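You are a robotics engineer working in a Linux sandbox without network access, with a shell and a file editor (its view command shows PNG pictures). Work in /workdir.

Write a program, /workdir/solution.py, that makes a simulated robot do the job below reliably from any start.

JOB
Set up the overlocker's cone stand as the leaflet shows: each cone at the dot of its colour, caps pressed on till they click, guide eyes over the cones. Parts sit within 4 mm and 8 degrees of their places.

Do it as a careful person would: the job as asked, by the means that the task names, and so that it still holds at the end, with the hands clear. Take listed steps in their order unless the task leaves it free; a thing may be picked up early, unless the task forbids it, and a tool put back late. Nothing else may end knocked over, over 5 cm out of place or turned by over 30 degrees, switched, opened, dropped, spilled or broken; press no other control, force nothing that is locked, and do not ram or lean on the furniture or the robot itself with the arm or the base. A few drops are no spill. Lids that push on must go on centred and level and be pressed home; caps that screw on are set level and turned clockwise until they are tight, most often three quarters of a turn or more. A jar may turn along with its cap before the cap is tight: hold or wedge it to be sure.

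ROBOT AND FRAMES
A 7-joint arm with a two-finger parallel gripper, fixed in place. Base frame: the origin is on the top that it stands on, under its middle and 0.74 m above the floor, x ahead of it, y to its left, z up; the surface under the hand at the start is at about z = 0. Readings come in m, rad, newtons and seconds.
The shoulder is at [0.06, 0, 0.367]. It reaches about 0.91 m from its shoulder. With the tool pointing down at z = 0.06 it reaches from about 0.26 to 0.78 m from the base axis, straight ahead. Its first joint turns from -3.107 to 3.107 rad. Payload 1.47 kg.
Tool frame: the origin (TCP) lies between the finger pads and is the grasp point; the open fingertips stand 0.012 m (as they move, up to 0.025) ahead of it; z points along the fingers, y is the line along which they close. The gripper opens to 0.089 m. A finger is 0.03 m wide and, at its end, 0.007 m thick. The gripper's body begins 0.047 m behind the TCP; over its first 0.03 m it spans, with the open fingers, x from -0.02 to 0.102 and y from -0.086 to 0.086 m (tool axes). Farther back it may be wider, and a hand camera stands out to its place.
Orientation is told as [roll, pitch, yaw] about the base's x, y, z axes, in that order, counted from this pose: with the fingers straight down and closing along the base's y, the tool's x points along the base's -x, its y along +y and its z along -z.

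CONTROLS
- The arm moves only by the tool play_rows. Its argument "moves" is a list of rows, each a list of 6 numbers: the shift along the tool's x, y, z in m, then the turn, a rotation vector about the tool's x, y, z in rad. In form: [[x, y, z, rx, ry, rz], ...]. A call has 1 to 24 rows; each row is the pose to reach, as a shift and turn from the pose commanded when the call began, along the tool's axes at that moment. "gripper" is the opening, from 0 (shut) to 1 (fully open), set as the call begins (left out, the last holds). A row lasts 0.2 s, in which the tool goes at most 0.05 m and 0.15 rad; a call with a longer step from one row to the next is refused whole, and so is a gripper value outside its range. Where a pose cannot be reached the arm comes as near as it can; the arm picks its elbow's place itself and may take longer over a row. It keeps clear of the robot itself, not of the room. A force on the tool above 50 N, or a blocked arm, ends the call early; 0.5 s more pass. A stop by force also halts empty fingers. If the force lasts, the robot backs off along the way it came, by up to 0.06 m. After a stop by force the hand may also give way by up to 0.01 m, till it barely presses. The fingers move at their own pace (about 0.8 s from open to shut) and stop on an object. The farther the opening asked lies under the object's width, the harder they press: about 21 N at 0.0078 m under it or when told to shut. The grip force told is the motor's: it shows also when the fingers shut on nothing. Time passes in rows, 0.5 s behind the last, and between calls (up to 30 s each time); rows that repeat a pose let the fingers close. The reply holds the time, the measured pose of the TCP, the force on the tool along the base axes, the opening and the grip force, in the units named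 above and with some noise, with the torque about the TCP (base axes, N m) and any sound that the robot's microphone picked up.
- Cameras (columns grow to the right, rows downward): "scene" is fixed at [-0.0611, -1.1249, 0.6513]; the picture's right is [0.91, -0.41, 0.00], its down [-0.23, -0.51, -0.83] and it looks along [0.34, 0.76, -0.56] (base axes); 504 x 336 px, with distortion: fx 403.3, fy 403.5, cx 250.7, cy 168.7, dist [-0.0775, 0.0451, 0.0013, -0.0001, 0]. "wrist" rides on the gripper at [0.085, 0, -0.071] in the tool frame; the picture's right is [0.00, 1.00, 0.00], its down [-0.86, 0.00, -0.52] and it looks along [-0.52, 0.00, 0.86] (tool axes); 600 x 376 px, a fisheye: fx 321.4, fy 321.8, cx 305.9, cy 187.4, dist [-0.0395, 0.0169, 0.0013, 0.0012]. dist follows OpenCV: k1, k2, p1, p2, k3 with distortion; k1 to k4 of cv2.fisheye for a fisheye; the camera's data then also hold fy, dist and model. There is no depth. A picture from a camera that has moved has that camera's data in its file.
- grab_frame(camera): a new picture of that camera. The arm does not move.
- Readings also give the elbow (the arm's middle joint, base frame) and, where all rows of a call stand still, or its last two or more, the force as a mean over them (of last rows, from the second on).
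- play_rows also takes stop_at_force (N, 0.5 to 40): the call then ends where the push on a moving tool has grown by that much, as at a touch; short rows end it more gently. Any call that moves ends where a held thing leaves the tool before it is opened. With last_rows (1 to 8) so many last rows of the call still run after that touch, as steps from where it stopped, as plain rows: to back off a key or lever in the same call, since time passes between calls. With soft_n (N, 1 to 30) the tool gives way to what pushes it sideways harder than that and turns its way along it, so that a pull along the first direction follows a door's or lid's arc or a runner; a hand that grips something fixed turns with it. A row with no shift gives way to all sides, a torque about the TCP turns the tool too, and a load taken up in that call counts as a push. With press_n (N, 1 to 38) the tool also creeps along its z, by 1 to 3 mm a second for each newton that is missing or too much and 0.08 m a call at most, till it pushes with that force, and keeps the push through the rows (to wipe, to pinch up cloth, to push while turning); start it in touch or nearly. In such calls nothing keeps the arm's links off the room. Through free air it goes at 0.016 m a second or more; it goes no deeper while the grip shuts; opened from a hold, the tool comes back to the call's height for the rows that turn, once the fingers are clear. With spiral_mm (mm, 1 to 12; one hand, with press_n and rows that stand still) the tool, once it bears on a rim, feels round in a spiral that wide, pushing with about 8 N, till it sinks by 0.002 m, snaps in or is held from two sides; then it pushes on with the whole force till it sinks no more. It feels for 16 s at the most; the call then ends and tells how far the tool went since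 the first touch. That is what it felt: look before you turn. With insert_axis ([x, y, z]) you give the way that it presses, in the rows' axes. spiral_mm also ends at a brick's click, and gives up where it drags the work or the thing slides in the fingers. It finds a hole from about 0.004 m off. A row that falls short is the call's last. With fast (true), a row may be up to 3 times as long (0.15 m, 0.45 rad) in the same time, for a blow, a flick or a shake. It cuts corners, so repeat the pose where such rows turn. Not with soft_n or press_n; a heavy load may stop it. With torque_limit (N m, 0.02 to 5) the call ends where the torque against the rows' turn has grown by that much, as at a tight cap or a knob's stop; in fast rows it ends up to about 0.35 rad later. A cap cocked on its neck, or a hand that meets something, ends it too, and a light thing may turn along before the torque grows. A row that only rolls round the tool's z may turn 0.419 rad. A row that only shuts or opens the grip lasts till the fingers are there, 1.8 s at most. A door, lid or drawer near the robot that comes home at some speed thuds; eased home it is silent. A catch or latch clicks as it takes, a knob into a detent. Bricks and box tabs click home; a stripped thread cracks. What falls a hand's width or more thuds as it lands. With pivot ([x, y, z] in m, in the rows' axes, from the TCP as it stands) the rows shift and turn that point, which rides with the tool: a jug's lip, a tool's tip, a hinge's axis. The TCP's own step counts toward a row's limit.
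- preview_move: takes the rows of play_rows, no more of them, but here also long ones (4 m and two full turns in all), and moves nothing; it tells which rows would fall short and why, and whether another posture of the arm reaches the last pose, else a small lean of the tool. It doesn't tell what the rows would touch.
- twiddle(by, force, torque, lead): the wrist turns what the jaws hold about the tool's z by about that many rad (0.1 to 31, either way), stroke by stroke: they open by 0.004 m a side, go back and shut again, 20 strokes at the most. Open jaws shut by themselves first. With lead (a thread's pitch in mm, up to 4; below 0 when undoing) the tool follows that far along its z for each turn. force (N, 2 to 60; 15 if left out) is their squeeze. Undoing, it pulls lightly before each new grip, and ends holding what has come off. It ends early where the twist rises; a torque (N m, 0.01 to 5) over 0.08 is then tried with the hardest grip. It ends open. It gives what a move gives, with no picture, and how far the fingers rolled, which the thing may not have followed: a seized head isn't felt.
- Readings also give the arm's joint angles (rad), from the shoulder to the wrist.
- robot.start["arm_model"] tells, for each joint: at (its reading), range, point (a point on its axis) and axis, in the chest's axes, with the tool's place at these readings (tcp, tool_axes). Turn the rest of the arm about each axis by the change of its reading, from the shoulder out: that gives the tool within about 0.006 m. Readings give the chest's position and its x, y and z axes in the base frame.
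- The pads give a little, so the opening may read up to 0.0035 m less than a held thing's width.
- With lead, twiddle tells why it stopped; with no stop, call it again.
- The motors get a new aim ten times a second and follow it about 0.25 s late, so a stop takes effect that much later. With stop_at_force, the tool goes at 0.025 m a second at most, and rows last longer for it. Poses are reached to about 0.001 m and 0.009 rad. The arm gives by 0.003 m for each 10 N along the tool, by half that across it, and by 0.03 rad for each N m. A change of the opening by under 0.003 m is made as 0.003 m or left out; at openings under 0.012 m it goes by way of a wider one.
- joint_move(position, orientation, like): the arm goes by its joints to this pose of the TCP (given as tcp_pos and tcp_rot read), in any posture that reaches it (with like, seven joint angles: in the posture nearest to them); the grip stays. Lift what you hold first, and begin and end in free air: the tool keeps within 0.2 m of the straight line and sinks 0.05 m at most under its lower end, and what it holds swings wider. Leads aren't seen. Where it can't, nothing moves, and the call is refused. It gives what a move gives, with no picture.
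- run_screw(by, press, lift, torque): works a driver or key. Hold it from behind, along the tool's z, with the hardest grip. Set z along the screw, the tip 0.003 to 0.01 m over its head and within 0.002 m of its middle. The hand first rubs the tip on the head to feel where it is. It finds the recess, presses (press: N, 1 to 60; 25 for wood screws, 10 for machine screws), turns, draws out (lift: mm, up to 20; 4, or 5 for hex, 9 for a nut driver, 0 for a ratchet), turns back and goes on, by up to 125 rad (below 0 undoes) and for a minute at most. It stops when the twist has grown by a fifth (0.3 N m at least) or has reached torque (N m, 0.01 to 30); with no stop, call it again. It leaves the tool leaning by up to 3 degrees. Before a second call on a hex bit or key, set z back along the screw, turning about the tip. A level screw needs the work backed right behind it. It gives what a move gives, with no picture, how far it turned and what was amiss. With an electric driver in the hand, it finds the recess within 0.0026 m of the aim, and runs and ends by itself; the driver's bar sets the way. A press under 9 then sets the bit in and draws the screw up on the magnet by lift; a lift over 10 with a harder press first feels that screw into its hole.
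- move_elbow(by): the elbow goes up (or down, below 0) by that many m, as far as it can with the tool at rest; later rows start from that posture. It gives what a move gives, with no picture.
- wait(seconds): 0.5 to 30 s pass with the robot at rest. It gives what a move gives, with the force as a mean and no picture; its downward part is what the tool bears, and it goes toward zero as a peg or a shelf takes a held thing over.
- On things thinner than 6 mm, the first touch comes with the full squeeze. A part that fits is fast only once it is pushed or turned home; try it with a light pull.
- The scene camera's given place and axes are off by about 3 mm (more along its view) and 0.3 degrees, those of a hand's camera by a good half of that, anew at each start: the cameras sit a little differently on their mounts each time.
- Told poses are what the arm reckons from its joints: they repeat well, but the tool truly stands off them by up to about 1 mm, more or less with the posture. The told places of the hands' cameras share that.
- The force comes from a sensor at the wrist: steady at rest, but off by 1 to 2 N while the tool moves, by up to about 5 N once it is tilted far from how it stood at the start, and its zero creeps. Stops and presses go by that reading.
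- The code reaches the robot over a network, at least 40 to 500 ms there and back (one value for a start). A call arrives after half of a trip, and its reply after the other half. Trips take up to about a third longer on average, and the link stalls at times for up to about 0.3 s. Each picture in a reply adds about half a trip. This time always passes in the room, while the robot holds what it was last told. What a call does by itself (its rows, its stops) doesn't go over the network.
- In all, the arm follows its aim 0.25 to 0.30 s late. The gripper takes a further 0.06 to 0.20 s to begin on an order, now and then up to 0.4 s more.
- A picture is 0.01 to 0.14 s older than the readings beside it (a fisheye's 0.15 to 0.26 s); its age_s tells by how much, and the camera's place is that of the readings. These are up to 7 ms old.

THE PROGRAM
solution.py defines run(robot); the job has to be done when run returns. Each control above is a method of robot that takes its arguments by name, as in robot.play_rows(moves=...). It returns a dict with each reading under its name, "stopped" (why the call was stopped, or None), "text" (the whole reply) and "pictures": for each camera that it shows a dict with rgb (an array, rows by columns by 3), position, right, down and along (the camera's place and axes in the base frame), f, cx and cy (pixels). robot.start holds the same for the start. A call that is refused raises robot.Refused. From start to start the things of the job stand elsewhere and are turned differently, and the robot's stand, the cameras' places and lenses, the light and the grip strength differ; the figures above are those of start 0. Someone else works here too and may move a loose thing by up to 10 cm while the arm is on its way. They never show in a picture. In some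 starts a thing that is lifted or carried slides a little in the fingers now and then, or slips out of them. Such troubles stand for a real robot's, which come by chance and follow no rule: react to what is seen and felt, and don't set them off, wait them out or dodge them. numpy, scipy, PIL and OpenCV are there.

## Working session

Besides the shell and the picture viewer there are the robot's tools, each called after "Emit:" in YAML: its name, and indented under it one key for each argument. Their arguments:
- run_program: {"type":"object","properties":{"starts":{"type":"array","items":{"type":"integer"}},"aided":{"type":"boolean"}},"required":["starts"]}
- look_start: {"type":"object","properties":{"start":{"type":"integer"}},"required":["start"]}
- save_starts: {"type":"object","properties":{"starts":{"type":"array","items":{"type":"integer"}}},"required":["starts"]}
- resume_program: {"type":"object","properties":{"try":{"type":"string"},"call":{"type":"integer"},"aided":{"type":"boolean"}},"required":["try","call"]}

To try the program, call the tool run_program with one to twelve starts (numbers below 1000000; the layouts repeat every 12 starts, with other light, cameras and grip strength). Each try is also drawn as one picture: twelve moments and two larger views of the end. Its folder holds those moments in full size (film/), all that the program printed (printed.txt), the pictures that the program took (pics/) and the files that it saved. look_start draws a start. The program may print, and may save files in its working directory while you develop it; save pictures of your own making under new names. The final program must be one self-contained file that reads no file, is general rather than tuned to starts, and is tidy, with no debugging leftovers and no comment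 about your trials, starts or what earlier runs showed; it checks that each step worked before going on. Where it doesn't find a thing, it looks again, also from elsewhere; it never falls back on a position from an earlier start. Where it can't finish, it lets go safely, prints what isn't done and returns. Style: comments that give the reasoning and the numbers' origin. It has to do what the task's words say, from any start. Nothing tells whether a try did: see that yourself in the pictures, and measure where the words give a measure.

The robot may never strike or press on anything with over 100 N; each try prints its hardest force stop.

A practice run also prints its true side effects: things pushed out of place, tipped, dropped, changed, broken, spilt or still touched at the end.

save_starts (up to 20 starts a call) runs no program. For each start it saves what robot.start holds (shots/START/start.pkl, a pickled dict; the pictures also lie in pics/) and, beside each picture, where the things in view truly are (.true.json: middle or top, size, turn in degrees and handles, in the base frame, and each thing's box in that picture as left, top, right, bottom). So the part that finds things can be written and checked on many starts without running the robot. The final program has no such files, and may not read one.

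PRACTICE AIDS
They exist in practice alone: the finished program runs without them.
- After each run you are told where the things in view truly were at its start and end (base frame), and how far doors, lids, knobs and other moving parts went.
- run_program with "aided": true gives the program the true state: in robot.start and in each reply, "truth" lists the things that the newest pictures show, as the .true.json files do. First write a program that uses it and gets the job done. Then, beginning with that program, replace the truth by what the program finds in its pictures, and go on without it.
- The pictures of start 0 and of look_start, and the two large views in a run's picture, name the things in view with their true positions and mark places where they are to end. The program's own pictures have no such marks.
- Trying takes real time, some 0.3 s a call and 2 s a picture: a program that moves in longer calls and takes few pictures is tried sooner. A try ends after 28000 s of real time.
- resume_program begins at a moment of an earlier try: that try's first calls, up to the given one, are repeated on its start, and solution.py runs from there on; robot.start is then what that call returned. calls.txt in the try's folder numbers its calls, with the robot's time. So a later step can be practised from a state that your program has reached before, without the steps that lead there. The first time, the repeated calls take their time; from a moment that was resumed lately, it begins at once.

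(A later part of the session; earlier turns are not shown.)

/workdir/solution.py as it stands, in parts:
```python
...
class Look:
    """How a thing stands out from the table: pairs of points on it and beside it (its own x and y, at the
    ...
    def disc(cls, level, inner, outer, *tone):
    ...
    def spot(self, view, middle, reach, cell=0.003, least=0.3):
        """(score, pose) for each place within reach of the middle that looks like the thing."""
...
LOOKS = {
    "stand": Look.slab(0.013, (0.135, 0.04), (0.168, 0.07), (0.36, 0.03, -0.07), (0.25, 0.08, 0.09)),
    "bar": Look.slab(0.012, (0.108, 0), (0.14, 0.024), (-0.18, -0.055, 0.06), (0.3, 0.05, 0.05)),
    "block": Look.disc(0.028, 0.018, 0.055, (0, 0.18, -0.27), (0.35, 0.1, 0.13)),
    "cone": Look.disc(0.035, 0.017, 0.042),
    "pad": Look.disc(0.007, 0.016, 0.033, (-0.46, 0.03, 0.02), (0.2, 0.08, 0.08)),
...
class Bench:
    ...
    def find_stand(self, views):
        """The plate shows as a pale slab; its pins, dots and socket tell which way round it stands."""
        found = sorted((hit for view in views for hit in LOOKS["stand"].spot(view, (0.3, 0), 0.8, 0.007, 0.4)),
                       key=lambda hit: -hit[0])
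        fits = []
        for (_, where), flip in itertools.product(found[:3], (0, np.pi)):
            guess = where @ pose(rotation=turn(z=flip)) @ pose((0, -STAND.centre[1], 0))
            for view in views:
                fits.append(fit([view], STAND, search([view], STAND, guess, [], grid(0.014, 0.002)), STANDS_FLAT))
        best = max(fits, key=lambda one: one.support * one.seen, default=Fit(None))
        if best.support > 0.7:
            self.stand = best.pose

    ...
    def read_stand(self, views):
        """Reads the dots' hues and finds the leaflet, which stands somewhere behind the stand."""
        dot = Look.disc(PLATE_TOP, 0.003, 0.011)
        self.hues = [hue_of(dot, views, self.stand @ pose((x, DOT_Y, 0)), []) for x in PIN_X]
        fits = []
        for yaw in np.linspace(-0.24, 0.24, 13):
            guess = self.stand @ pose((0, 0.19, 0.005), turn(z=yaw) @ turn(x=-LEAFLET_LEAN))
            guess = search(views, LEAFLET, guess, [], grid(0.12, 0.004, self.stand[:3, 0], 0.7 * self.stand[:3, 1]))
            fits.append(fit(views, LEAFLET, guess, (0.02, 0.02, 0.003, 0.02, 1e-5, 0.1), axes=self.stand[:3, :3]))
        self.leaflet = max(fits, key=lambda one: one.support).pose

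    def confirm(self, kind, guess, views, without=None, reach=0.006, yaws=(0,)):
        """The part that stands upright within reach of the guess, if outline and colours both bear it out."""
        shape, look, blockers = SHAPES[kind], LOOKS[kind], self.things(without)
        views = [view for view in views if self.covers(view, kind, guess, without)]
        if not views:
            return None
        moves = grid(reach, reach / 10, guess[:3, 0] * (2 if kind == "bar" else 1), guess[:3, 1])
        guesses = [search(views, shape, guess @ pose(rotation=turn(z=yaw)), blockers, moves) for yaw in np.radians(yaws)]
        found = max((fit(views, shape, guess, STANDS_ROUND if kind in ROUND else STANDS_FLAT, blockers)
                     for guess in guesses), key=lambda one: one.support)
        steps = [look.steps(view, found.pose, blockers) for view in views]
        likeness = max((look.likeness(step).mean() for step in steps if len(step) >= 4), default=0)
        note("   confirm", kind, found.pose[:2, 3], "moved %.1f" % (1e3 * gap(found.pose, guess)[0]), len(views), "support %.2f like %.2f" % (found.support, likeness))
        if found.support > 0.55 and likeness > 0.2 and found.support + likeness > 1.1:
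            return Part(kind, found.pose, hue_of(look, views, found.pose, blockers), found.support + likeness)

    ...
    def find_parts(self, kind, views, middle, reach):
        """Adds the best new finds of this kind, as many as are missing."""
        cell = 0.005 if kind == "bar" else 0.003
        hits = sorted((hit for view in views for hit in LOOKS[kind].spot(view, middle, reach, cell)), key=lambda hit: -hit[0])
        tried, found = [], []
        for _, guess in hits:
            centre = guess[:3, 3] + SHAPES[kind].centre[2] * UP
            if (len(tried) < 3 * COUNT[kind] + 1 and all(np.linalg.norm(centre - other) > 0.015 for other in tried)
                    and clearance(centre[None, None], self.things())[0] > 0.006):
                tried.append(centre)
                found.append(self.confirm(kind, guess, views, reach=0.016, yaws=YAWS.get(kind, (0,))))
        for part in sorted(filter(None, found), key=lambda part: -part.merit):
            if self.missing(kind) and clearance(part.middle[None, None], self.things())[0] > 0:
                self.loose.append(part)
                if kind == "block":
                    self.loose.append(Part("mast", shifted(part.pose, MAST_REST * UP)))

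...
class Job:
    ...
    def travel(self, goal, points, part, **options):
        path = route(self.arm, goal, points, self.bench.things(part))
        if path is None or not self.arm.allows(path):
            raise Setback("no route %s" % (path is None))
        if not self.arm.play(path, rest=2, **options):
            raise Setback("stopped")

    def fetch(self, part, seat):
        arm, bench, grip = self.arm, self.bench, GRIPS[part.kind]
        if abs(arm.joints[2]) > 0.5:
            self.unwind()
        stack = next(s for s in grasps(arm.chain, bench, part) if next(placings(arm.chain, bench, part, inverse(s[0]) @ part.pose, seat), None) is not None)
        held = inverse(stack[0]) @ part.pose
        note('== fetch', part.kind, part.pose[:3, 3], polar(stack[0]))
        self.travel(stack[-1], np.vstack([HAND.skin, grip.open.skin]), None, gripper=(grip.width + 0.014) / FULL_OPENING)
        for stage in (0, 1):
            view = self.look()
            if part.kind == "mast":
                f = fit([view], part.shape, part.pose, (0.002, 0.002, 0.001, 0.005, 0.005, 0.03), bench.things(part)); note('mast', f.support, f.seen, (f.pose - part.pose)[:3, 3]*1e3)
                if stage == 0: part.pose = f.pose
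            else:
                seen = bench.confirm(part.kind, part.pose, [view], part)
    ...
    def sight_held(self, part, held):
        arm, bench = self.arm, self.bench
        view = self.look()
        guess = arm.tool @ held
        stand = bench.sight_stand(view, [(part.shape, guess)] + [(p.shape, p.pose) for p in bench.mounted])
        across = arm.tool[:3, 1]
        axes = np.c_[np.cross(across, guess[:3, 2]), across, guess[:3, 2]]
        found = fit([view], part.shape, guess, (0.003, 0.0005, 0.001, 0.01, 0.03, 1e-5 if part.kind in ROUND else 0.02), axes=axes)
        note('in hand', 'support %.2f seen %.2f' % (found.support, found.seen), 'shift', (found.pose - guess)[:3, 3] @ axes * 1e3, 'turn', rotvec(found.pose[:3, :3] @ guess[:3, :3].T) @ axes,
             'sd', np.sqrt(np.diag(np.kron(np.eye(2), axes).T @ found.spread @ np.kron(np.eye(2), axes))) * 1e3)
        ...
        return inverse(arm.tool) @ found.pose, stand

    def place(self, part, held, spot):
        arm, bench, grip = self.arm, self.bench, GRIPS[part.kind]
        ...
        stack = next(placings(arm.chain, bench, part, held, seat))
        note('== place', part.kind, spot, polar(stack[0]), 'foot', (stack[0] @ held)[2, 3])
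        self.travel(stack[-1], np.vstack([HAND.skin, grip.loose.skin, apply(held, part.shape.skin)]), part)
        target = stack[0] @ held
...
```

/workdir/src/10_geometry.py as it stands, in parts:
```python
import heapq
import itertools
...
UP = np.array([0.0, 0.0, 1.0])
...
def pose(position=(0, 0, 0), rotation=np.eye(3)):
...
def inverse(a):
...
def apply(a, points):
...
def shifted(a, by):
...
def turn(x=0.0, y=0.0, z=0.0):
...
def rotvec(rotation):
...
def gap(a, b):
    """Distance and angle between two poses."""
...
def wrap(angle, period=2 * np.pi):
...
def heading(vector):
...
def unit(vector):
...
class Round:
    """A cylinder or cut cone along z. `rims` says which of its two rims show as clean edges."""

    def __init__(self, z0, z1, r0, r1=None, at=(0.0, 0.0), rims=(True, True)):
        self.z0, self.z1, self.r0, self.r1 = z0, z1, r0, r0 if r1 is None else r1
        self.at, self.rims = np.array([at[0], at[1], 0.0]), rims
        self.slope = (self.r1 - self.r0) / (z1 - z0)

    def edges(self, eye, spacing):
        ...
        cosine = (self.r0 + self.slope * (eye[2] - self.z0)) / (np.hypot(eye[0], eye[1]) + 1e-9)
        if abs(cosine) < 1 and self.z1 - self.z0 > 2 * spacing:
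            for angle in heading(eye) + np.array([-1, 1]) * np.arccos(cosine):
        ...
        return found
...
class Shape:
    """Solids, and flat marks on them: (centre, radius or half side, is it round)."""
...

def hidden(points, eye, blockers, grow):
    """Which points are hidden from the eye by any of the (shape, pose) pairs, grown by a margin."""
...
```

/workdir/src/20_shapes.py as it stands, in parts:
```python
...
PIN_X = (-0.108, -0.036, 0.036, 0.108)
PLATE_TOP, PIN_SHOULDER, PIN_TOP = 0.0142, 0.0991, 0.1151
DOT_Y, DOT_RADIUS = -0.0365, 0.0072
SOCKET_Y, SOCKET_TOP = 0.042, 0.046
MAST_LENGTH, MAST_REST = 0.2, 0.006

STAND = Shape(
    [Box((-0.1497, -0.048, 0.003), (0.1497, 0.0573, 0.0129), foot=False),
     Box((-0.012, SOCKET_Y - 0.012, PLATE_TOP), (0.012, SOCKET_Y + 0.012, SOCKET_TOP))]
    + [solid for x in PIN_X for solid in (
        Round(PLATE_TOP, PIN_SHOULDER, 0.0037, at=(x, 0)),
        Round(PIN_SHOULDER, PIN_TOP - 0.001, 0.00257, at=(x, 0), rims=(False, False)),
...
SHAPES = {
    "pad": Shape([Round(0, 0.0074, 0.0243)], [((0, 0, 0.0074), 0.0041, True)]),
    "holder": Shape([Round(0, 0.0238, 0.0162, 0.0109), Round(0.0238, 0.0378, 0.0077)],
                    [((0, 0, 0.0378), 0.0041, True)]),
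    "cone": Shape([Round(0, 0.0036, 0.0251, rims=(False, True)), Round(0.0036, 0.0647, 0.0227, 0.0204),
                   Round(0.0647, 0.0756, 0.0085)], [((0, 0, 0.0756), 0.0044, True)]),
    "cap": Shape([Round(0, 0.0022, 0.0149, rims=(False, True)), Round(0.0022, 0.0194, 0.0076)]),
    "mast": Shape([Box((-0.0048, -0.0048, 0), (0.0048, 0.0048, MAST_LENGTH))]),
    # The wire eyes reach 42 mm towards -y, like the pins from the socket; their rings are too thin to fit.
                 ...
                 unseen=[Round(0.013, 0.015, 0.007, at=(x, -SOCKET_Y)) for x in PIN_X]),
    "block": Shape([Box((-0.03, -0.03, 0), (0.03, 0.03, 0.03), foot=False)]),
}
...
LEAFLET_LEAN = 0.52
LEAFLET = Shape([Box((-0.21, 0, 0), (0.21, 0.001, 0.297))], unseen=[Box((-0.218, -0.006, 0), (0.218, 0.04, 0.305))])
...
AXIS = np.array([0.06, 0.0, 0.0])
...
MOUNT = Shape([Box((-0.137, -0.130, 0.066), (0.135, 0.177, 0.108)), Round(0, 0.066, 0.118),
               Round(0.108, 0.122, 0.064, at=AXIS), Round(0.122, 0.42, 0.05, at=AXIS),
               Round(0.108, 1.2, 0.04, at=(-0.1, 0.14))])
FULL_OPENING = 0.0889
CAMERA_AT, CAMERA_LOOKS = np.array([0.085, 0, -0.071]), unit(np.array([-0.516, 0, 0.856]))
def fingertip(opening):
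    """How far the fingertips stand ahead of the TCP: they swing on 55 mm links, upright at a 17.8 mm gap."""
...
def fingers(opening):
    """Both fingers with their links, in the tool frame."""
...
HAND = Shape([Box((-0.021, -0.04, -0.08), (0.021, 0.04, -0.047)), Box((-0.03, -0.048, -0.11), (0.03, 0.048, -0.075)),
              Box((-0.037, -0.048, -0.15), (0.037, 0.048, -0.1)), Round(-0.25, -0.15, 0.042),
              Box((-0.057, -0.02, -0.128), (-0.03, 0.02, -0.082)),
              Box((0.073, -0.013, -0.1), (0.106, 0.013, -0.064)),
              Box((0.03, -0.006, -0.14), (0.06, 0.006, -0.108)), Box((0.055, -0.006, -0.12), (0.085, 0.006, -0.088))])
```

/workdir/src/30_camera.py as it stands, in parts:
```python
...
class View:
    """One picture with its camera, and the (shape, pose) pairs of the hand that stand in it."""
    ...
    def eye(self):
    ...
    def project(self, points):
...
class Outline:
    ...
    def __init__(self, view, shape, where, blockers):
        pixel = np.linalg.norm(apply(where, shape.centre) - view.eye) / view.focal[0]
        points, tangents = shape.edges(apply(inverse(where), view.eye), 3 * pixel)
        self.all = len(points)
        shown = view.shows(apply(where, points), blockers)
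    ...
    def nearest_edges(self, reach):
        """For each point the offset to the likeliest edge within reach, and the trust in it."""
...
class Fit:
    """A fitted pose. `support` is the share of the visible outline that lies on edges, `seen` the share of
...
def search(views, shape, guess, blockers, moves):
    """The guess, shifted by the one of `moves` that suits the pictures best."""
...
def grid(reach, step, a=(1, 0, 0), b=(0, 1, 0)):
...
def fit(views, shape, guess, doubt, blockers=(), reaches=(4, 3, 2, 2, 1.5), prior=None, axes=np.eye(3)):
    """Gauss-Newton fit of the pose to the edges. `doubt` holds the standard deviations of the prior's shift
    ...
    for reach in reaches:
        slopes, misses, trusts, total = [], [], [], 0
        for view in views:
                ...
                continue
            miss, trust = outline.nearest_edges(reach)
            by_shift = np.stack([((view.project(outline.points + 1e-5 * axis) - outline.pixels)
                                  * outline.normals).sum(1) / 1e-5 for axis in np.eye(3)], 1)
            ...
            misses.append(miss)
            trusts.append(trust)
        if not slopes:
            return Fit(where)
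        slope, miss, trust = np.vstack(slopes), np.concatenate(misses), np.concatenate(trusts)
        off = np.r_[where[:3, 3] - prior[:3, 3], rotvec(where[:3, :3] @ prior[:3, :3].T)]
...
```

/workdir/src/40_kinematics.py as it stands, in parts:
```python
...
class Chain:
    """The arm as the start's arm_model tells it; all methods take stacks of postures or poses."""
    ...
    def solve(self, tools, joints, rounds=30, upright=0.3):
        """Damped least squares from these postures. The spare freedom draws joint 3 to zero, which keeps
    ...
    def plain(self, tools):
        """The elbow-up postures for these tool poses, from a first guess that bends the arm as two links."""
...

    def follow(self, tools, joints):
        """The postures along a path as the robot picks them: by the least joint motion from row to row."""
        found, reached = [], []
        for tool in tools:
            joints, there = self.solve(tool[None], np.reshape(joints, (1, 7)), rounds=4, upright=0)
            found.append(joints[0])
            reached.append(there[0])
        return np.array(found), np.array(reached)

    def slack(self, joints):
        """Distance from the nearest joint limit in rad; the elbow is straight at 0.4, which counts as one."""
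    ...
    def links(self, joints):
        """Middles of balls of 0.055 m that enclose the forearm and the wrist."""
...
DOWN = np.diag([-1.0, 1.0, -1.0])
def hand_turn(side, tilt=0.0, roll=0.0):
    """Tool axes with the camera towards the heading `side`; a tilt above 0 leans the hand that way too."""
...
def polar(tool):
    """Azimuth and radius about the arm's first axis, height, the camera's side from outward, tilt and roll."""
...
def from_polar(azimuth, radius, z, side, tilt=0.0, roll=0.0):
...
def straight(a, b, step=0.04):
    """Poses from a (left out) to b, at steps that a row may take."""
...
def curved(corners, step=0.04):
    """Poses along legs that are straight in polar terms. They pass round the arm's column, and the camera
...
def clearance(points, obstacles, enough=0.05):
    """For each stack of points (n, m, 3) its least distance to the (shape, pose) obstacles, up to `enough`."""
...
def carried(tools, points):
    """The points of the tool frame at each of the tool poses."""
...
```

View /workdir/dev/v.png

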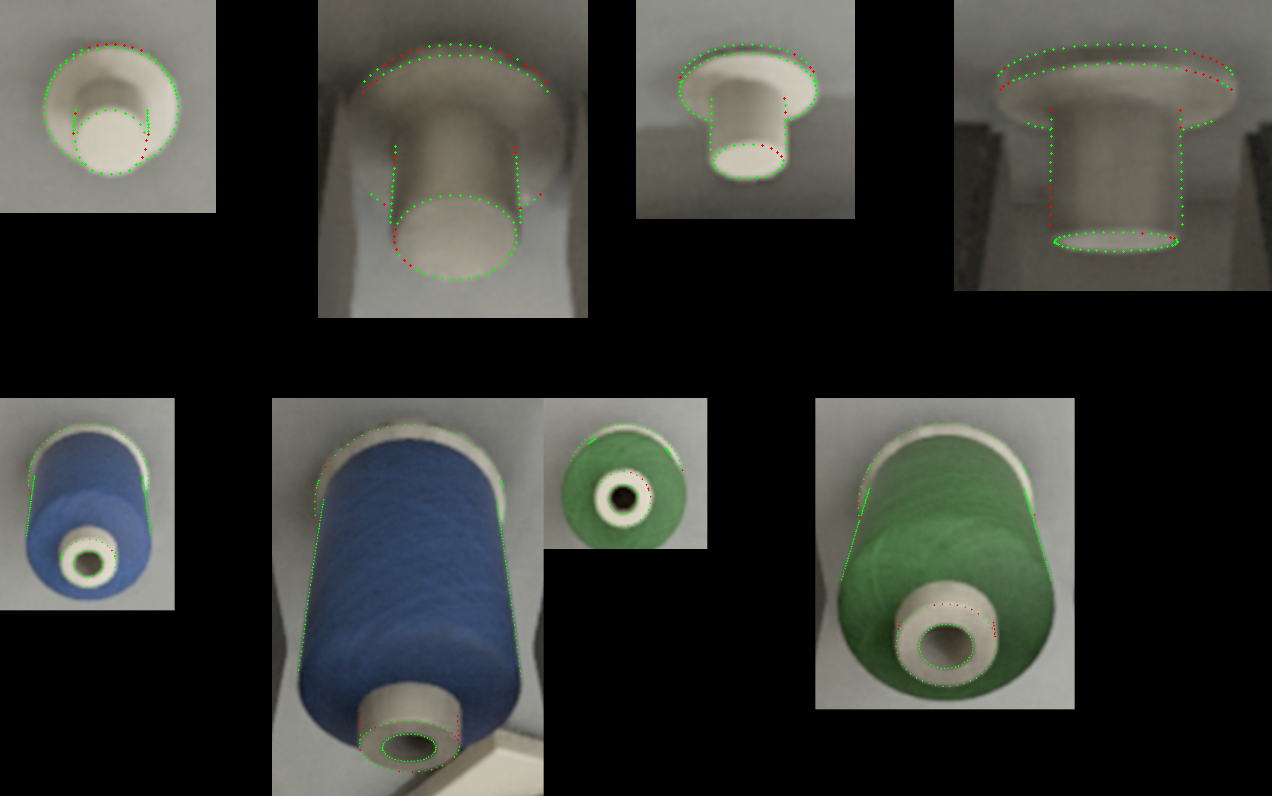

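```bash
cd /workdir && cp -r src dev/src_run008 && python3 - <<'E'
def sub(f,a,b):
    s=open(f).read(); assert s.count(a)==1,(f,a,s.count(a)); open(f,'w').write(s.replace(a,b))
g='src/10_geometry.py'
sub(g,'''    """A cylinder or cut cone along z. `rims` says which of its two rims show as clean edges."""

    def __init__(self, z0, z1, r0, r1=None, at=(0.0, 0.0), rims=(True, True)):
        self.z0, self.z1, self.r0, self.r1 = z0, z1, r0, r0 if r1 is None else r1
        self.at, self.rims = np.array([at[0], at[1], 0.0]), rims
''','''    """A cylinder or cut cone along z. `rims` says which of its two rims show as clean edges; a `domed` top
    shows one only on its far side, against what lies behind."""

    def __init__(self, z0, z1, r0, r1=None, at=(0.0, 0.0), rims=(True, True), domed=False):
        self.z0, self.z1, self.r0, self.r1 = z0, z1, r0, r0 if r1 is None else r1
        self.at, self.rims, self.domed = np.array([at[0], at[1], 0.0]), rims, domed
''')
sub(g,'''        if abs(cosine) < 1 and self.z1''','''        if self.domed:
            points, tangents = found.pop()
            far = unit((points - self.at)[:, :2]) @ unit(eye[:2]) < cosine
            found.append((points[far], tangents[far]))
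        if abs(cosine) < 1 and self.z1''')
sub(g,'''def hidden(points''','''class Squeezed(Shape):
    """A soft shape whose outline the fingers have pressed to this share of its width along y."""

    def __init__(self, shape, share):
        super().__init__(shape.solids, shape.marks)
        self.scale = np.array([1, share, 1])

    def edges(self, eye, spacing):
        points, tangents = super().edges(eye / self.scale, spacing)
        return points * self.scale, unit(tangents * self.scale)


def hidden(points''')
h='src/20_shapes.py'
sub(h,'''    "cone": Shape([Round(0, 0.0036, 0.0251, rims=(False, True)), Round(0.0036, 0.0647, 0.0227, 0.0204),
                   Round(0.0647, 0.0756, 0.0085)], [((0, 0, 0.0756), 0.0044, True)]),
    "cap": Shape([Round(0, 0.0022, 0.0149, rims=(False, True)), Round(0.0022, 0.0194, 0.0076)]),
''','''    "cone": Shape([Round(0, 0.0042, 0.0251, rims=(False, True)),
                   Round(0.0042, 0.0644, 0.0227, 0.0204, rims=(False, True), domed=True),
                   Round(0.0644, 0.0683, 0.0194, 0.0084, rims=(False, False)), Round(0.0683, 0.0756, 0.0084)],
                  [((0, 0, 0.0756), 0.0045, True)]),
    "cap": Shape([Round(0, 0.0024, 0.015), Round(0.0024, 0.019, 0.008, rims=(False, False)),
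                  Round(0.019, CAP_HEIGHT, 0.008, 0.0074, rims=(False, True))]),
''')
sub(h,"MAST_LENGTH, MAST_REST = 0.2, 0.006","CAP_HEIGHT, MAST_LENGTH, MAST_REST, BLOCK_TOP = 0.02, 0.2, 0.006, 0.03")
sub(h,"(0.03, 0.03, 0.03), foot=False","(0.03, 0.03, BLOCK_TOP), foot=False")
c='src/30_camera.py'
sub(c,'''        pixel = np.linalg.norm(apply(where, shape.centre) - view.eye) / view.focal[0]
        points, tangents = shape.edges(apply(inverse(where), view.eye), 3 * pixel)
''','''        self.pixel = np.linalg.norm(apply(where, shape.centre) - view.eye) / view.focal[0]
        points, tangents = shape.edges(apply(inverse(where), view.eye), 3 * self.pixel)
''')
sub(c,"slopes, misses, trusts, total = [], [], [], 0","slopes, misses, trusts, plays, total = [], [], [], [], 0")
sub(c,"miss, trust = outline.nearest_edges(reach)\n","# Close up, the shapes' own error of 0.6 mm is more than a pixel.\n            play = max(1.0, 0.0006 / outline.pixel)\n            miss, trust = outline.nearest_edges(np.round(2 * reach * play) / 2)\n")
sub(c,"            trusts.append(trust)\n","            trusts.append(trust)\n            plays.append(np.full(len(miss), play))\n")
sub(c,"slope, miss, trust = np.vstack(slopes), np.concatenate(misses), np.concatenate(trusts)","play, trust = np.concatenate(plays), np.concatenate(trusts)\n        slope, miss = np.vstack(slopes) / play[:, None], np.concatenate(misses) / play")
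k='src/40_kinematics.py'
sub(k,'''    def follow(self, tools, joints):
        """The postures along a path as the robot picks them: by the least joint motion from row to row."""
        found, reached = [], []
        for tool in tools:
            joints, there = self.solve(tool[None], np.reshape(joints, (1, 7)), rounds=4, upright=0)
            found.append(joints[0])
            reached.append(there[0])
        return np.array(found), np.array(reached)

''','')
E
cat > src/50_arm.py <<'E'
# ---------------------------------------------------------------- moving the arm

class Setback(Exception):
    """A step did not work out; the job goes on with another look and another try."""


class Arm:
    """The robot's calls, with the last readings and the pose last commanded, from which rows count."""

    def __init__(self, robot):
        self.robot, self.chain = robot, Chain(robot.start)
        self.clicks = 0
        self._read(robot.start, None)

    def _read(self, reply, aim):
        self.reply, self.joints, self.width = reply, np.array(reply["joint angles"]), reply["width"]
        self.clicks += any(sound in str(reply.get("heard")) for sound in ("snap", "click"))
        self.tool = pose(reply["tcp_pos"], Rotation.from_euler("xyz", reply["tcp_rot"]).as_matrix() @ DOWN)
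        # Poses are reached to 1 mm and 0.009 rad. A wider gap means that the robot has given up the aim or
        # that the reckoning has drifted.
        if aim is None or reply["stopped"] or np.any(np.array(gap(aim, self.tool)) > (0.0013, 0.009)):
            aim = self.tool
        self.aim = aim

    def rows(self, poses):
        local = inverse(self.aim) @ np.asarray(poses)
        return np.c_[local[:, :3, 3], rotvec(local[:, :3, :3])].tolist()

    def play(self, poses, rest=1, **options):
        """Goes through the poses and stays for `rest` more rows. False if the robot stopped on the way."""
        poses = list(poses) + [poses[-1]] * rest
        while poses:
            # 18 rows of 0.12 rad stay well under half a turn, where rotation vectors would flip.
            some, poses = poses[:18], poses[18:]
            self._read(self.robot.play_rows(moves=self.rows(some), **options), some[-1])
            if self.reply["stopped"]:
                return False
        return True

    def go(self, goal, step=0.04, **options):
        return self.play(straight(self.aim, goal, step), **options)

    def feel(self, goal, force=3.0, step=0.004):
        """Creeps to the goal, and stops at a touch. True if nothing was in the way. A stop comes about a
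        row late, so the step is also how far the tool pushes on."""
        start, way = self.aim, unit(goal[:3, 3] - self.aim[:3, 3])
        free = self.go(goal, step, rest=0, stop_at_force=force)
        on_line = pose(start[:3, 3] + way * (way @ (self.tool - start)[:3, 3]), goal[:3, :3])
        if not free and np.all(np.array(gap(on_line, self.tool)) < (0.003, 0.02)):
            self.aim = on_line
        return free

    def press_down(self, force, rows, **options):
        self.play([self.aim] * rows, press_n=force, insert_axis=(-self.aim[2, :3]).tolist(), **options)

    def grip(self, opening):
        self.play([self.aim], gripper=share_of(opening))

    def holds(self, grip):
        """Whether the fingers press on something; empty ones reach the opening asked, with no force."""
        return self.reply["grip_force"] > 1.5 and self.width > grip.shut + 0.0005

    def allows(self, poses):
        """The robot's own word on reach and on meeting itself."""
        poses = np.asarray(poses)
        some = poses[np.unique(np.linspace(0, len(poses) - 1, 24).round().astype(int))]
        return "would fall short" not in self.robot.preview_move(moves=self.rows(some))

    def swing_to(self, goal):
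        """Goes by the joints to the elbow-up posture of a pose high above the table."""
        angles = Rotation.from_matrix(goal[:3, :3] @ DOWN).as_euler("xyz")
        like = self.chain.plain(goal[None])[0][0]
        self._read(self.robot.joint_move(position=goal[:3, 3].tolist(), orientation=angles.tolist(),
                                         like=like.tolist()), goal)

    def picture(self, camera):
        return self.robot.grab_frame(camera=camera)["pictures"][camera]


def share_of(opening):
    return float(np.clip(opening / FULL_OPENING, 0, 1))


E
cat > src/60_bench.py <<'E'
# ---------------------------------------------------------------- what stands where

# Standard deviations of shift and turn for a fit: of a round thing flat on the table, of any other, of a
# thing left free, and of the arm's own reckoning of where its camera is.
STANDS_ROUND = (0.01, 0.01, 1e-5, 1e-5, 1e-5, 1e-5)
STANDS_FLAT = (0.01, 0.01, 1e-5, 1e-5, 1e-5, 0.1)
FREE = (0.01, 0.01, 0.01, 0.03, 0.03, 0.03)
RECKONING = (0.0006, 0.0006, 0.0006, 0.001, 0.001, 0.001)

ROUND = ("pad", "holder", "cone", "cap")
COUNT = {"block": 1, "cone": 4, "bar": 1, "pad": 4, "holder": 4, "cap": 4}
# The leaflet's steps in their order, each as the kind of part and its pin.
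STEPS = [(kind, pin) for kind in ROUND for pin in range(4)] + [("mast", None), ("bar", None)]
# Height of each part's foot in its place, and where it first meets its pin, socket or mast. Holders and
# cones stand on the 8 mm pads; the mast reaches 14 mm into the bar.
SEATS = {"pad": PLATE_TOP, "holder": PLATE_TOP + 0.008, "cone": PLATE_TOP + 0.008, "cap": PIN_SHOULDER,
         "mast": PLATE_TOP, "bar": PLATE_TOP + MAST_LENGTH - 0.014}
ENTRIES = {**dict.fromkeys(ROUND, PIN_TOP), "mast": SOCKET_TOP, "bar": PLATE_TOP + MAST_LENGTH}
# Turns in degrees to try on a first guess: the block is spotted without its turn, the bar without its side.
YAWS = {"block": range(0, 90, 10), "bar": (-2, 0, 2, 178, 180, 182)}


class Part:
    def __init__(self, kind, where, hue=0.0, merit=1.0):
        self.kind, self.shape, self.pose, self.hue, self.merit = kind, SHAPES[kind], where, hue, merit

    @property
    def middle(self):
        return apply(self.pose, self.shape.centre)


def hue_of(look, views, where, blockers):
    steps = np.vstack([look.steps(view, where, blockers) for view in views])
    return heading(np.median(steps, 0)[1:]) if len(steps) else np.nan


class Bench:
    """The stand, the leaflet and the parts, as far as the pictures have shown them. `mounted` holds, for
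    each step done, the part's pose on the stand; `gaps` are places where a part was lost sight of."""

    def __init__(self):
        self.stand = self.leaflet = None
        self.hues, self.loose, self.gaps, self.mounted = [], [], [], {}
        # The camera's true seat against its told one, and the covariance of that and of the stand's pose.
        # The seat is told to about 2 mm and 0.004 rad.
        self.mount, self.doubt = np.eye(4), np.diag(np.repeat([0.002, 0.004, 0, 0], 3) ** 2)

    def on_stand(self, without=None):
        return [(SHAPES[step[0]], self.stand @ where) for step, where in self.mounted.items() if step != without]

    def things(self, without=None):
        """(shape, pose) of all that is known to be there, but for one loose part or one step's part."""
        fixed = [(MOUNT, np.eye(4)), (STAND, self.stand), (LEAFLET, self.leaflet)]
        return ([thing for thing in fixed if thing[1] is not None] + self.on_stand(without)
                + [(part.shape, part.pose) for part in self.loose if part is not without])

    def all(self, kind):
        return [part for part in self.loose if part.kind == kind]

    def seat(self, step):
        """Where the step's part belongs, in the stand's frame. The mast has play, and the bar follows its top."""
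        kind, pin = step
        if kind == "bar":
            top = apply(self.mounted["mast", None], MAST_LENGTH * UP)
            return pose((top[0], top[1], SEATS[kind]))
        return pose((0, SOCKET_Y, SEATS[kind]) if pin is None else (PIN_X[pin], 0, SEATS[kind]))

    def find_stand(self, views):
        """The plate shows as a pale slab; its pins, dots and socket tell which way round it stands."""
        found = sorted((hit for view in views for hit in LOOKS["stand"].spot(view, (0.3, 0), 0.8, 0.007, 0.3)),
                       key=lambda hit: -hit[0])
        guesses = [where @ pose(rotation=turn(z=flip)) @ pose((0, -STAND.centre[1], 0))
                   for (_, where), flip in itertools.product(found[:3], (0, np.pi))]
        fits = []
        for guess, view in itertools.product(guesses, views):
            load = [(SHAPES[step[0]], guess @ where) for step, where in self.mounted.items()]
            fits.append(fit([view], STAND, search([view], STAND, guess, load, grid(0.014, 0.002)), STANDS_FLAT, load))
        best = max(fits, key=lambda one: one.support * one.seen, default=Fit(None))
        note("find stand", best.support, best.seen)
        if best.support > 0.7:
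            self.stand = best.pose
            self.loosen(0.02)
        return best.support > 0.7

    def loosen(self, by):
        """Allows for the stand having moved by about that much, also at the ends of its 0.3 m."""
        self.doubt[6:, 6:] += np.diag([by, by, 0, 0, 0, by / 0.15]) ** 2

    def sight_stand(self, view):
        """Fits the stand in one picture of the hand's camera; False if the picture does not bear it out. A
        good fit updates both the stand's place and the camera's seat, as in a Kalman filter."""
        guess = self.stand
        if self.doubt[6, 6] > 0.002 ** 2:
            guess = search([view], STAND, guess, self.on_stand(), grid(0.012, 0.0015))
        found = fit([view], STAND, guess, FREE, self.on_stand(), reaches=(6, 4, 3, 2, 2, 1.5))
        miss = np.r_[(found.pose - self.stand)[:3, 3], rotvec(found.pose[:3, :3] @ self.stand[:3, :3].T)]
        note("sight stand support %.2f seen %.2f" % (found.support, found.seen), miss * 1e3)
        if found.support > 0.75 and found.seen > 0.25:
            if np.linalg.norm(miss[:2]) > 0.003:
                self.loosen(0.003)
            axes = view.pose[:3, :3]
            lever = np.cross(axes.T, found.pose[:3, 3] - view.eye).T
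            slope = np.c_[-np.block([[axes, lever], [0 * axes, axes]]), np.eye(6)]
            noise = found.spread + np.diag(RECKONING) ** 2
            gain = self.doubt @ slope.T @ np.linalg.inv(slope @ self.doubt @ slope.T + noise)
            step, self.doubt = gain @ miss, self.doubt - gain @ slope @ self.doubt
            self.mount = self.mount @ pose(step[:3], turn(*step[3:6]))
            self.stand = pose(self.stand[:3, 3] + step[6:9], turn(z=step[11]) @ self.stand[:3, :3])
            view.pose = view.told @ self.mount
        return found.support > 0.7

    def read_stand(self, views):
        """Reads the dots' hues and finds the leaflet, which stands somewhere behind the stand."""
        dot = Look.disc(PLATE_TOP, 0.003, 0.011)
        self.hues = [hue_of(dot, views, self.stand @ pose((x, DOT_Y, 0)), []) for x in PIN_X]
        fits = []
        for yaw in np.linspace(-0.24, 0.24, 13):
            guess = self.stand @ pose((0, 0.19, 0.005), turn(z=yaw) @ turn(x=-LEAFLET_LEAN))
            guess = search(views, LEAFLET, guess, [], grid(0.12, 0.004, self.stand[:3, 0], 0.7 * self.stand[:3, 1]))
            fits.append(fit(views, LEAFLET, guess, (0.02, 0.02, 0.003, 0.02, 1e-5, 0.1), axes=self.stand[:3, :3]))
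        self.leaflet = max(fits, key=lambda one: one.support).pose
        note("hues", np.degrees(self.hues), "leaflet", max(one.support for one in fits))

    def seated(self, step, views):
        """The pose on the stand of the step's part, if the views show it within the task's 4 mm and 8
        degrees of its place. A cap stands 3 mm higher until it is pressed."""
        kind, seat = step[0], self.stand @ self.seat(step)
        doubt = (0.001, 0.001, 0.001, 0.015, 0.015, 1e-5 if kind in ROUND else 0.03)
        found = max((fit(views, SHAPES[kind], shifted(seat, rise * UP), doubt, self.things(step))
                     for rise in ((0, 0.003) if kind == "cap" else (0,))), key=lambda one: one.support)
        off, angle = gap(found.pose, seat)
        note("seated", step, "support %.2f seen %.2f" % (found.support, found.seen), (found.pose - seat)[:3, 3] * 1e3, angle)
        if found.support > 0.55 and off < (0.006 if kind == "cap" else 0.004) and angle < np.radians(8):
            return inverse(self.stand) @ found.pose if kind == "mast" else self.seat(step)

    def confirm(self, kind, guess, views, without=None, reach=0.006, yaws=(0,)):
        """The part that stands upright within reach of the guess, if outline and colours both bear it out."""
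        shape, look, blockers = SHAPES[kind], LOOKS[kind], self.things(without)
        views = [view for view in views if self.covers(view, kind, guess, without)]
        if not views:
            return None
        moves = grid(reach, reach / 10, guess[:3, 0] * (2 if kind == "bar" else 1), guess[:3, 1])
        guesses = [search(views, shape, guess @ pose(rotation=turn(z=yaw)), blockers, moves) for yaw in np.radians(yaws)]
        found = max((fit(views, shape, guess, STANDS_ROUND if kind in ROUND else STANDS_FLAT, blockers)
                     for guess in guesses), key=lambda one: one.support)
        steps = [look.steps(view, found.pose, blockers) for view in views]
        likeness = max((look.likeness(step).mean() for step in steps if len(step) >= 4), default=0)
        note("   confirm", kind, found.pose[:2, 3], "moved %.1f" % (1e3 * gap(found.pose, guess)[0]), len(views), "support %.2f like %.2f" % (found.support, likeness))
        # In the hand's shadow the colours are weak; a very clean outline then has to do.
        if found.support > 0.55 and found.support + min(likeness, 0.3) > 0.85:
            return Part(kind, found.pose, hue_of(look, views, found.pose, blockers), found.support + likeness)

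    def covers(self, view, kind, where, without=None, spokes=4):
        """Whether the view would show such a part there: near enough, and that many of its 12 sides."""
        return (np.linalg.norm(view.eye - where[:3, 3]) < 0.65
                and len(LOOKS[kind].steps(view, where, self.things(without))) >= spokes)

    def missing(self, kind):
        return COUNT[kind] - len(self.all(kind)) - sum(step[0] == kind for step in self.mounted)

    def lose(self, part):
        self.loose.remove(part)
        self.gaps.append(part.middle)

    def recheck(self, part, views):
        """Corrects a loose part's place from the views; False if it is not there any more."""
        if part.kind == "mast":
            found = fit(views, part.shape, part.pose, (0.002, 0.002, 0.0005, 0.008, 0.008, 0.03), self.things(part))
            note("   mast", found.support, (found.pose - part.pose)[:3, 3] * 1e3)
            seen = found if found.support > 0.55 else None
        else:
            seen = self.confirm(part.kind, part.pose, views, part)
        if seen:
            part.pose = seen.pose
        else:
            self.lose(part)
        return bool(seen)

    def find_parts(self, kind, views, middle, reach):
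        """Adds the best new finds of this kind, as many as are missing."""
        cell = 0.005 if kind == "bar" else 0.003
        hits = sorted((hit for view in views for hit in LOOKS[kind].spot(view, middle, reach, cell)), key=lambda hit: -hit[0])
        tried, found = [], []
        for _, guess in hits:
            centre = guess[:3, 3] + SHAPES[kind].centre[2] * UP
            if (len(tried) < 3 * COUNT[kind] + 1 and all(np.linalg.norm(centre - other) > 0.015 for other in tried)
                    and clearance(centre[None, None], self.things())[0] > 0.006):
                tried.append(centre)
                found.append(self.confirm(kind, guess, views, reach=0.016, yaws=YAWS.get(kind, (0,))))
        for part in sorted(filter(None, found), key=lambda part: -part.merit):
            if self.missing(kind) and clearance(part.middle[None, None], self.things())[0] > 0:
                self.loose.append(part)

    def update(self, views, middle, reach):
        """Checks the loose parts that these views cover well, and looks for all that are missing."""
        for part in list(self.loose):
            if part.kind in LOOKS and any(self.covers(view, part.kind, part.pose, part, 9) for view in views):
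                self.recheck(part, views)
        for kind in COUNT:
            if self.missing(kind):
                self.find_parts(kind, views, middle, reach)
        # The mast is too thin to spot from above; it stands in the middle of its block.
        if not self.all("mast") and ("mast", None) not in self.mounted:
            self.loose += [Part("mast", shifted(block.pose, MAST_REST * UP)) for block in self.all("block")]


class Load:
    """The part in the hand. `hold` is its pose in the tool's frame. One picture places it only to about 2 mm
    along the line of sight, but errs alike each time: so only the change since the first one counts."""

    def __init__(self, part, tool, width):
        self.part, self.grip, self.shape = part, GRIPS[part.kind], part.shape
        self.hold = inverse(tool) @ part.pose
        if part.kind in ROUND:
            self.hold = self.hold @ pose(rotation=turn(z=heading(self.hold[1, :2]) - np.pi / 2))
        # The fingers bring the part to their middle as they shut.
        self.hold[1, 3] -= apply(self.hold, (self.grip.floor + self.grip.depth) * UP)[1]
        if part.kind == "pad":
            self.shape = Squeezed(part.shape, min(1, width / self.grip.width))
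        self.seen, self.support = None, 0.0

    def follow(self, view, tool):
        """Fits the part in the view. Between the fingers it can only slide in their plane and turn about y."""
        axes = tool[:3, :3]
        doubt = (0.003, 0.0005, 0.003, 0.01, 0.05, 0.01)
        guess = tool @ self.hold if self.seen is None else view.pose @ self.seen
        found = fit([view], self.shape, guess, doubt, axes=axes)
        if self.seen is None:
            self.seen, self.support = inverse(view.pose) @ found.pose, found.support
            note("in hand first: support %.2f seen %.2f" % (found.support, found.seen), (found.pose - guess)[:3, 3] @ axes * 1e3, rotvec(found.pose[:3, :3] @ guess[:3, :3].T) @ axes)
            return
        if found.support < 0.85 * self.support:
            tips = tool @ pose((0, 0, 0.015))
            for pitch in np.linspace(-0.45, 0.45, 7):
                start = tips @ pose(rotation=turn(y=pitch)) @ inverse(tips) @ guess
                start = search([view], self.shape, start, [], grid(0.016, 0.001, axes[:, 0], axes[:, 2]))
                other = fit([view], self.shape, start, doubt, axes=axes)
                if other.support * np.sqrt(other.seen) > 1.1 * found.support * np.sqrt(found.seen):
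                    found = other
        points = self.shape.skin
        shift = np.linalg.norm(view.project(apply(found.pose, points)) - view.project(apply(guess, points)), axis=1).mean()
        note("in hand: support %.2f seen %.2f px %.1f" % (found.support, found.seen, shift), (found.pose - guess)[:3, 3] @ axes * 1e3, rotvec(found.pose[:3, :3] @ guess[:3, :3].T) @ axes)
        # Light and background alone move the fitted outline by up to 2 px.
        if found.support > max(0.4, 0.7 * self.support) and shift > 2:
            self.hold = inverse(tool) @ found.pose @ inverse(guess) @ tool @ self.hold
            self.seen = inverse(view.pose) @ found.pose


E
cat > src/70_planning.py <<'E'
# ---------------------------------------------------------------- planning grasps and routes

class Grip:
    """How a kind of part is held. `floor` is the height over the part's foot of the fingers' lowest corner.
    A tilted finger meets the part's axis at most `rise` above that corner, and `depth` behind its tip."""

    def __init__(self, width, floor, rise, depth=0.0, sides=range(0, 360, 15)):
        self.width, self.floor, self.rise, self.depth, self.sides = width, floor, rise, depth, np.radians(sides)
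        # 7 mm a side to come in, 4 mm a side to let go; 9 mm under the width gives the full grip on a rigid
        # part, and about 5 N on the soft felt.
        self.open, self.loose, self.shut = width + 0.014, width + 0.008, width - 0.009

    def hold(self, side, tilt):
        """The tool's pose in the part's frame. The fingers' faces stay along the part's axis."""
        along = min(0.015, self.rise / max(abs(np.sin(tilt)), 1e-6))
        point = [np.sign(tilt) * (0.015 - along), 0, fingertip(self.width) - self.depth]
        axes = hand_turn(side, tilt)
        return pose((self.floor + along * abs(np.sin(tilt)) + self.depth * np.cos(tilt)) * UP - axes @ point, axes)


# Each floor keeps about 2 mm over the table or over the wider part of the thing below.
GRIPS = {"pad": Grip(0.0486, 0.0018, 0.0015), "holder": Grip(0.0154, 0.0258, 0.003),
         "cone": Grip(0.043, 0.036, 0.015, 0.014), "cap": Grip(0.0158, 0.0045, 0.003),
         "mast": Grip(0.0098, 0.16, 0.015, 0.014, range(0, 360, 90)), "bar": Grip(0.0198, 0.003, 0.004, sides=(0, 180))}
TILTS = (0, -0.2, 0.2, -0.35, 0.35, -0.5, 0.5, -0.65, 0.65, -0.8, -0.95, -1.1, -1.25)
# The hand looks at a part from this far back; a part waits this high over its pin while the hand looks.
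APPROACH, HOVER = 0.1, 0.02


def backed(tool, by):
    return tool @ pose((0, 0, -by))


def hull(opening):
    """Points all over the hand, in the tool's frame."""
    return np.vstack([HAND.skin, fingers(opening).skin])


def room(tools, points, obstacles):
    """For each tool pose, how far its points stay from the obstacles, up to 30 mm; none under the table."""
    points = carried(tools, points)
    return np.where(points[..., 2].min(1) > 0.0005, clearance(points, obstacles, 0.03), -1)


def strain(chain, tools, obstacles=()):
    """How awkward the arm is at these poses: 0 when easy, infinite out of reach or with the forearm within
    10 mm of an obstacle. Folded past 2.75 rad the elbow wanders aside; under 0.9 the arm is nearly straight."""
    joints, reached = chain.plain(np.asarray(tools))
    cost = 2 * np.maximum(joints[:, 3] - 2.75, 0) + 2 * np.maximum(0.9 - joints[:, 3], 0) + 0.05 * np.abs(joints[:, 6])
    clear = clearance(chain.links(joints), [thing for thing in obstacles if thing[0] is not MOUNT], 0.07) > 0.065
    return np.where(reached & clear & (chain.slack(joints) > 0.17) & (np.abs(joints[:, 6]) < 2.8), cost, np.inf)


def ranked(chain, stacks, costs, points, obstacles, least, tried=()):
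    """Yields the stacks of tool poses that are in reach and at least that clear: the easy, roomy ones first,
    and last those that are turned like a pose `tried` in vain."""
    stacks = np.asarray(stacks)
    costs = costs + np.maximum(strain(chain, stacks[:, 0], obstacles), strain(chain, stacks[:, -1], obstacles))
    for tool in tried:
        costs = costs + np.maximum(0, 1 - np.linalg.norm(rotvec(stacks[:, 0, :3, :3] @ tool[:3, :3].T), axis=1))
    queue = sorted((cost, False, index) for index, cost in enumerate(costs) if np.isfinite(cost))
    while queue:
        cost, checked, index = heapq.heappop(queue)
        if checked:
            yield stacks[index]
            continue
        free = room(stacks[index], points, obstacles).min()
        if free > least:
            heapq.heappush(queue, (cost + 40 * max(0.012 - free, 0), True, index))


def grasps(chain, part, obstacles, tried):
    """Stacks of poses from the grasp back along the fingers, which is the way the hand comes in."""
    grip = GRIPS[part.kind]
    choices = list(itertools.product(grip.sides, TILTS))
    stacks = [[backed(part.pose @ grip.hold(*choice), by) for by in np.linspace(0, APPROACH, 5)] for choice in choices]
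    return ranked(chain, stacks, np.abs(choices)[:, 1], hull(grip.open), obstacles, 0.003, tried)


def placings(chain, kind, hold, seat, entry, obstacles, tried=()):
    """Stacks of poses from where the part is let go up to where it hovers over the height `entry`."""
    grip, depth, low = GRIPS[kind], entry - seat[2, 3], 0
    if kind == "pad":
        # The pin is longer than the fingers: a pad is let go before the palm meets it, and slides down the rest.
        lifts = np.arange(0, 0.06, 0.002)
        pin = apply(hold, np.outer(np.linspace(0, depth, 30), UP)[None] - np.outer(lifts, UP)[:, None])
        low = lifts[np.argmax(HAND.distance(pin).min(1) > 0.007)]
    stacks = [[seat @ pose(height * UP, turn(z=side)) @ inverse(hold) for height in np.linspace(low, depth + HOVER, 5)]
              for side in (grip.sides if kind != "bar" else [0])]
    return ranked(chain, stacks, np.zeros(len(stacks)), hull(grip.loose), obstacles, 0.002, tried)


def route(arm, goal, points, obstacles):
    """Poses from where the hand is to the goal: up, across and down, as low as is clear by 20 mm (or nearly by
    as much as the two ends are). Near the arm's column and at full stretch it goes up on a slant."""
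    start, end = polar(arm.aim), polar(goal)
    ends = room([arm.aim, goal], points, obstacles)
    need = min(0.02, ends.min() - 0.2 * abs(ends.min()))
    heights = np.arange(max(start[2], end[2]), 0.46, 0.04) if ends[1] > 0 else []
    for height, (near, far) in itertools.product(heights, ((0.27, 0.8), (0.36, 0.7))):
        tops = [np.r_[corner[0], np.clip(corner[1], near, far), height, corner[3:]] for corner in (start, end)]
        corners = [start] + tops + [end]
        checked = curved(corners, 0.015) + [goal]
        if (room(checked, points, obstacles).min() >= need
                and np.isfinite(strain(arm.chain, checked[:2:-3] or [goal], obstacles)).all()):
            return curved(corners) + [goal]


def overlook(target, side=0.0, height=0.42):
    """A pose whose camera looks down at a place from that height: from straight above at middle distance,
    from further out near the arm's column, from further in at the end of its reach."""
    out = (target - AXIS)[:2]
    azimuth, distance = heading(out), np.linalg.norm(out)
    radius = min(max(0.3 + 0.42 * distance, distance), 0.74)
    axes = hand_turn(azimuth + side, np.arctan2(radius - distance, height) * np.cos(side) - 0.54 * np.cos(side / 2))
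    return pose(from_polar(azimuth, radius, height, 0)[:3, 3] - axes @ CAMERA_AT, axes)


E
cat > src/80_job.py <<'E'
# ---------------------------------------------------------------- the job

TRIES = 6


def name_of(step):
    kind, pin = step
    return kind if pin is None else f"{kind} on pin {pin + 1}"


class Job:
    def __init__(self, robot):
        self.arm, self.bench, self.load = Arm(robot), Bench(), None
        self.setbacks = (Setback, robot.Refused)
        # The steps finished, and the tool poses at which the present step has failed.
        self.done, self.tried = [], []

    # ------------------------------------------------------------ getting about

    def hull(self, opening=0.0):
        points = hull(max(self.arm.width, opening))
        return np.vstack([points, apply(self.load.hold, self.load.shape.skin)]) if self.load else points

    def travel(self, stacks, opening=None):
        """Goes to the last pose of the first stack that has a clear route and that the robot can follow."""
        options = {} if opening is None else {"gripper": share_of(opening)}
        for stack in itertools.islice(stacks, 10):
            path = route(self.arm, stack[-1], self.hull(opening or 0.0), self.bench.things())
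            if path and self.arm.allows(path + list(stack[::-1])):
                if not self.arm.play(path, rest=2, **options):
                    raise Setback("the arm stopped on its way")
                return stack
            note("no route", path is None, polar(stack[-1]))
        return None

    def withdraw(self, by=0.06):
        """Leaves the table straight up or back along the fingers, whichever has more room."""
        arm = self.arm
        start = shifted(arm.aim, 0.004 * UP)
        ways = [[start] + straight(start, end, 0.02) for end in (backed(start, by), shifted(start, by * UP))]
        return arm.play(max(ways, key=lambda way: min(room(way[1:], self.hull(), self.bench.things()).min(), 0.01)
                            - np.isinf(strain(arm.chain, way[-1:])[0])))

    def unwind(self):
        """Rows let the elbow drift aside; a move by the joints, high over everything, brings it back up."""
        here = polar(self.arm.aim)
        high = np.array([here[0], 0.45, 0.36, here[3], 0, 0])
        if self.travel([[from_polar(*high)]]) is not None:
            with contextlib.suppress(self.arm.robot.Refused):
                self.arm.swing_to(from_polar(*high[:3], 0))

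    # ------------------------------------------------------------ looking

    def look(self):
        arm, load = self.arm, self.load
        view = View(arm.picture("wrist"), [(fingers(arm.width), arm.tool)])
        view.pose = view.told @ self.bench.mount
        if load:
            load.follow(view, arm.tool)
            view.hand.append((load.shape, arm.tool @ load.hold))
        return view

    def tour(self, places, sides=(0.0,)):
        """Yields pictures from above of these places, with the camera turned to these sides."""
        for place, side in itertools.product(places, sides):
            if self.travel([overlook(place, side * share)] for share in (1, 0.5, 0)) is not None:
                yield self.look()

    def view_stand(self):
        """Two pictures of the stand from opposite sides. Where it is not, it is looked for: in the fixed
        camera's picture, and then by a fan of views round the arm."""
        arm, bench = self.arm, self.bench
        here = polar(arm.aim)[0]
        fan = sorted(np.arange(-2.1, 2.2, 0.7), key=lambda azimuth: abs(azimuth - here))
        others = itertools.chain([None], self.tour(from_polar(azimuth, 0.45, 0, 0)[:3, 3] for azimuth in fan))
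        views = []
        for other in others:
            if bench.stand is None or views:
                scene = View(arm.picture("scene"))
                if not bench.find_stand([scene] + ([other] if other else views or [self.look()])):
                    continue
            views = list(self.tour([bench.stand[:3, 3]], (-1.6, 1.6)))
            if any([bench.sight_stand(view) for view in views]):
                return views
        raise Setback("the stand is not to be seen")

    def along_stand(self, places):
        """Places along the row of pins, on both sides of which the parts lie; the nearer end comes first."""
        places = [apply(self.bench.stand, (u, -0.02, 0)) for u in places]
        ends = [np.linalg.norm(place - self.arm.aim[:3, 3]) for place in (places[0], places[-1])]
        return places if ends[0] < ends[1] else places[::-1]

    def survey(self):
        bench = self.bench
        self.unwind()
        views = self.view_stand()
        # A view takes in about 0.3 m to either side; four of them cover a metre of table twice over.
        for view in self.tour(self.along_stand((-0.34, -0.12, 0.12, 0.34))):
            bench.sight_stand(view)
            views.append(view)
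        for view in views:
            view.pose = view.told @ bench.mount
        bench.read_stand(views)
        # The four colours are at least 60 degrees of hue apart.
        if not all(abs(wrap(a - b)) > 0.5 for a, b in itertools.combinations(bench.hues, 2)):
            raise Setback("the dots' colours are not clear")
        bench.update(views, bench.stand[:3, 3], 0.55)
        self.hunt()

    def hunt(self):
        """Looks for missing parts: where they were last, then all over the table, each time from a new side."""
        bench = self.bench
        gaps, bench.gaps = bench.gaps, []
        for round_, side in enumerate((0.0, 1.2, -1.2)):
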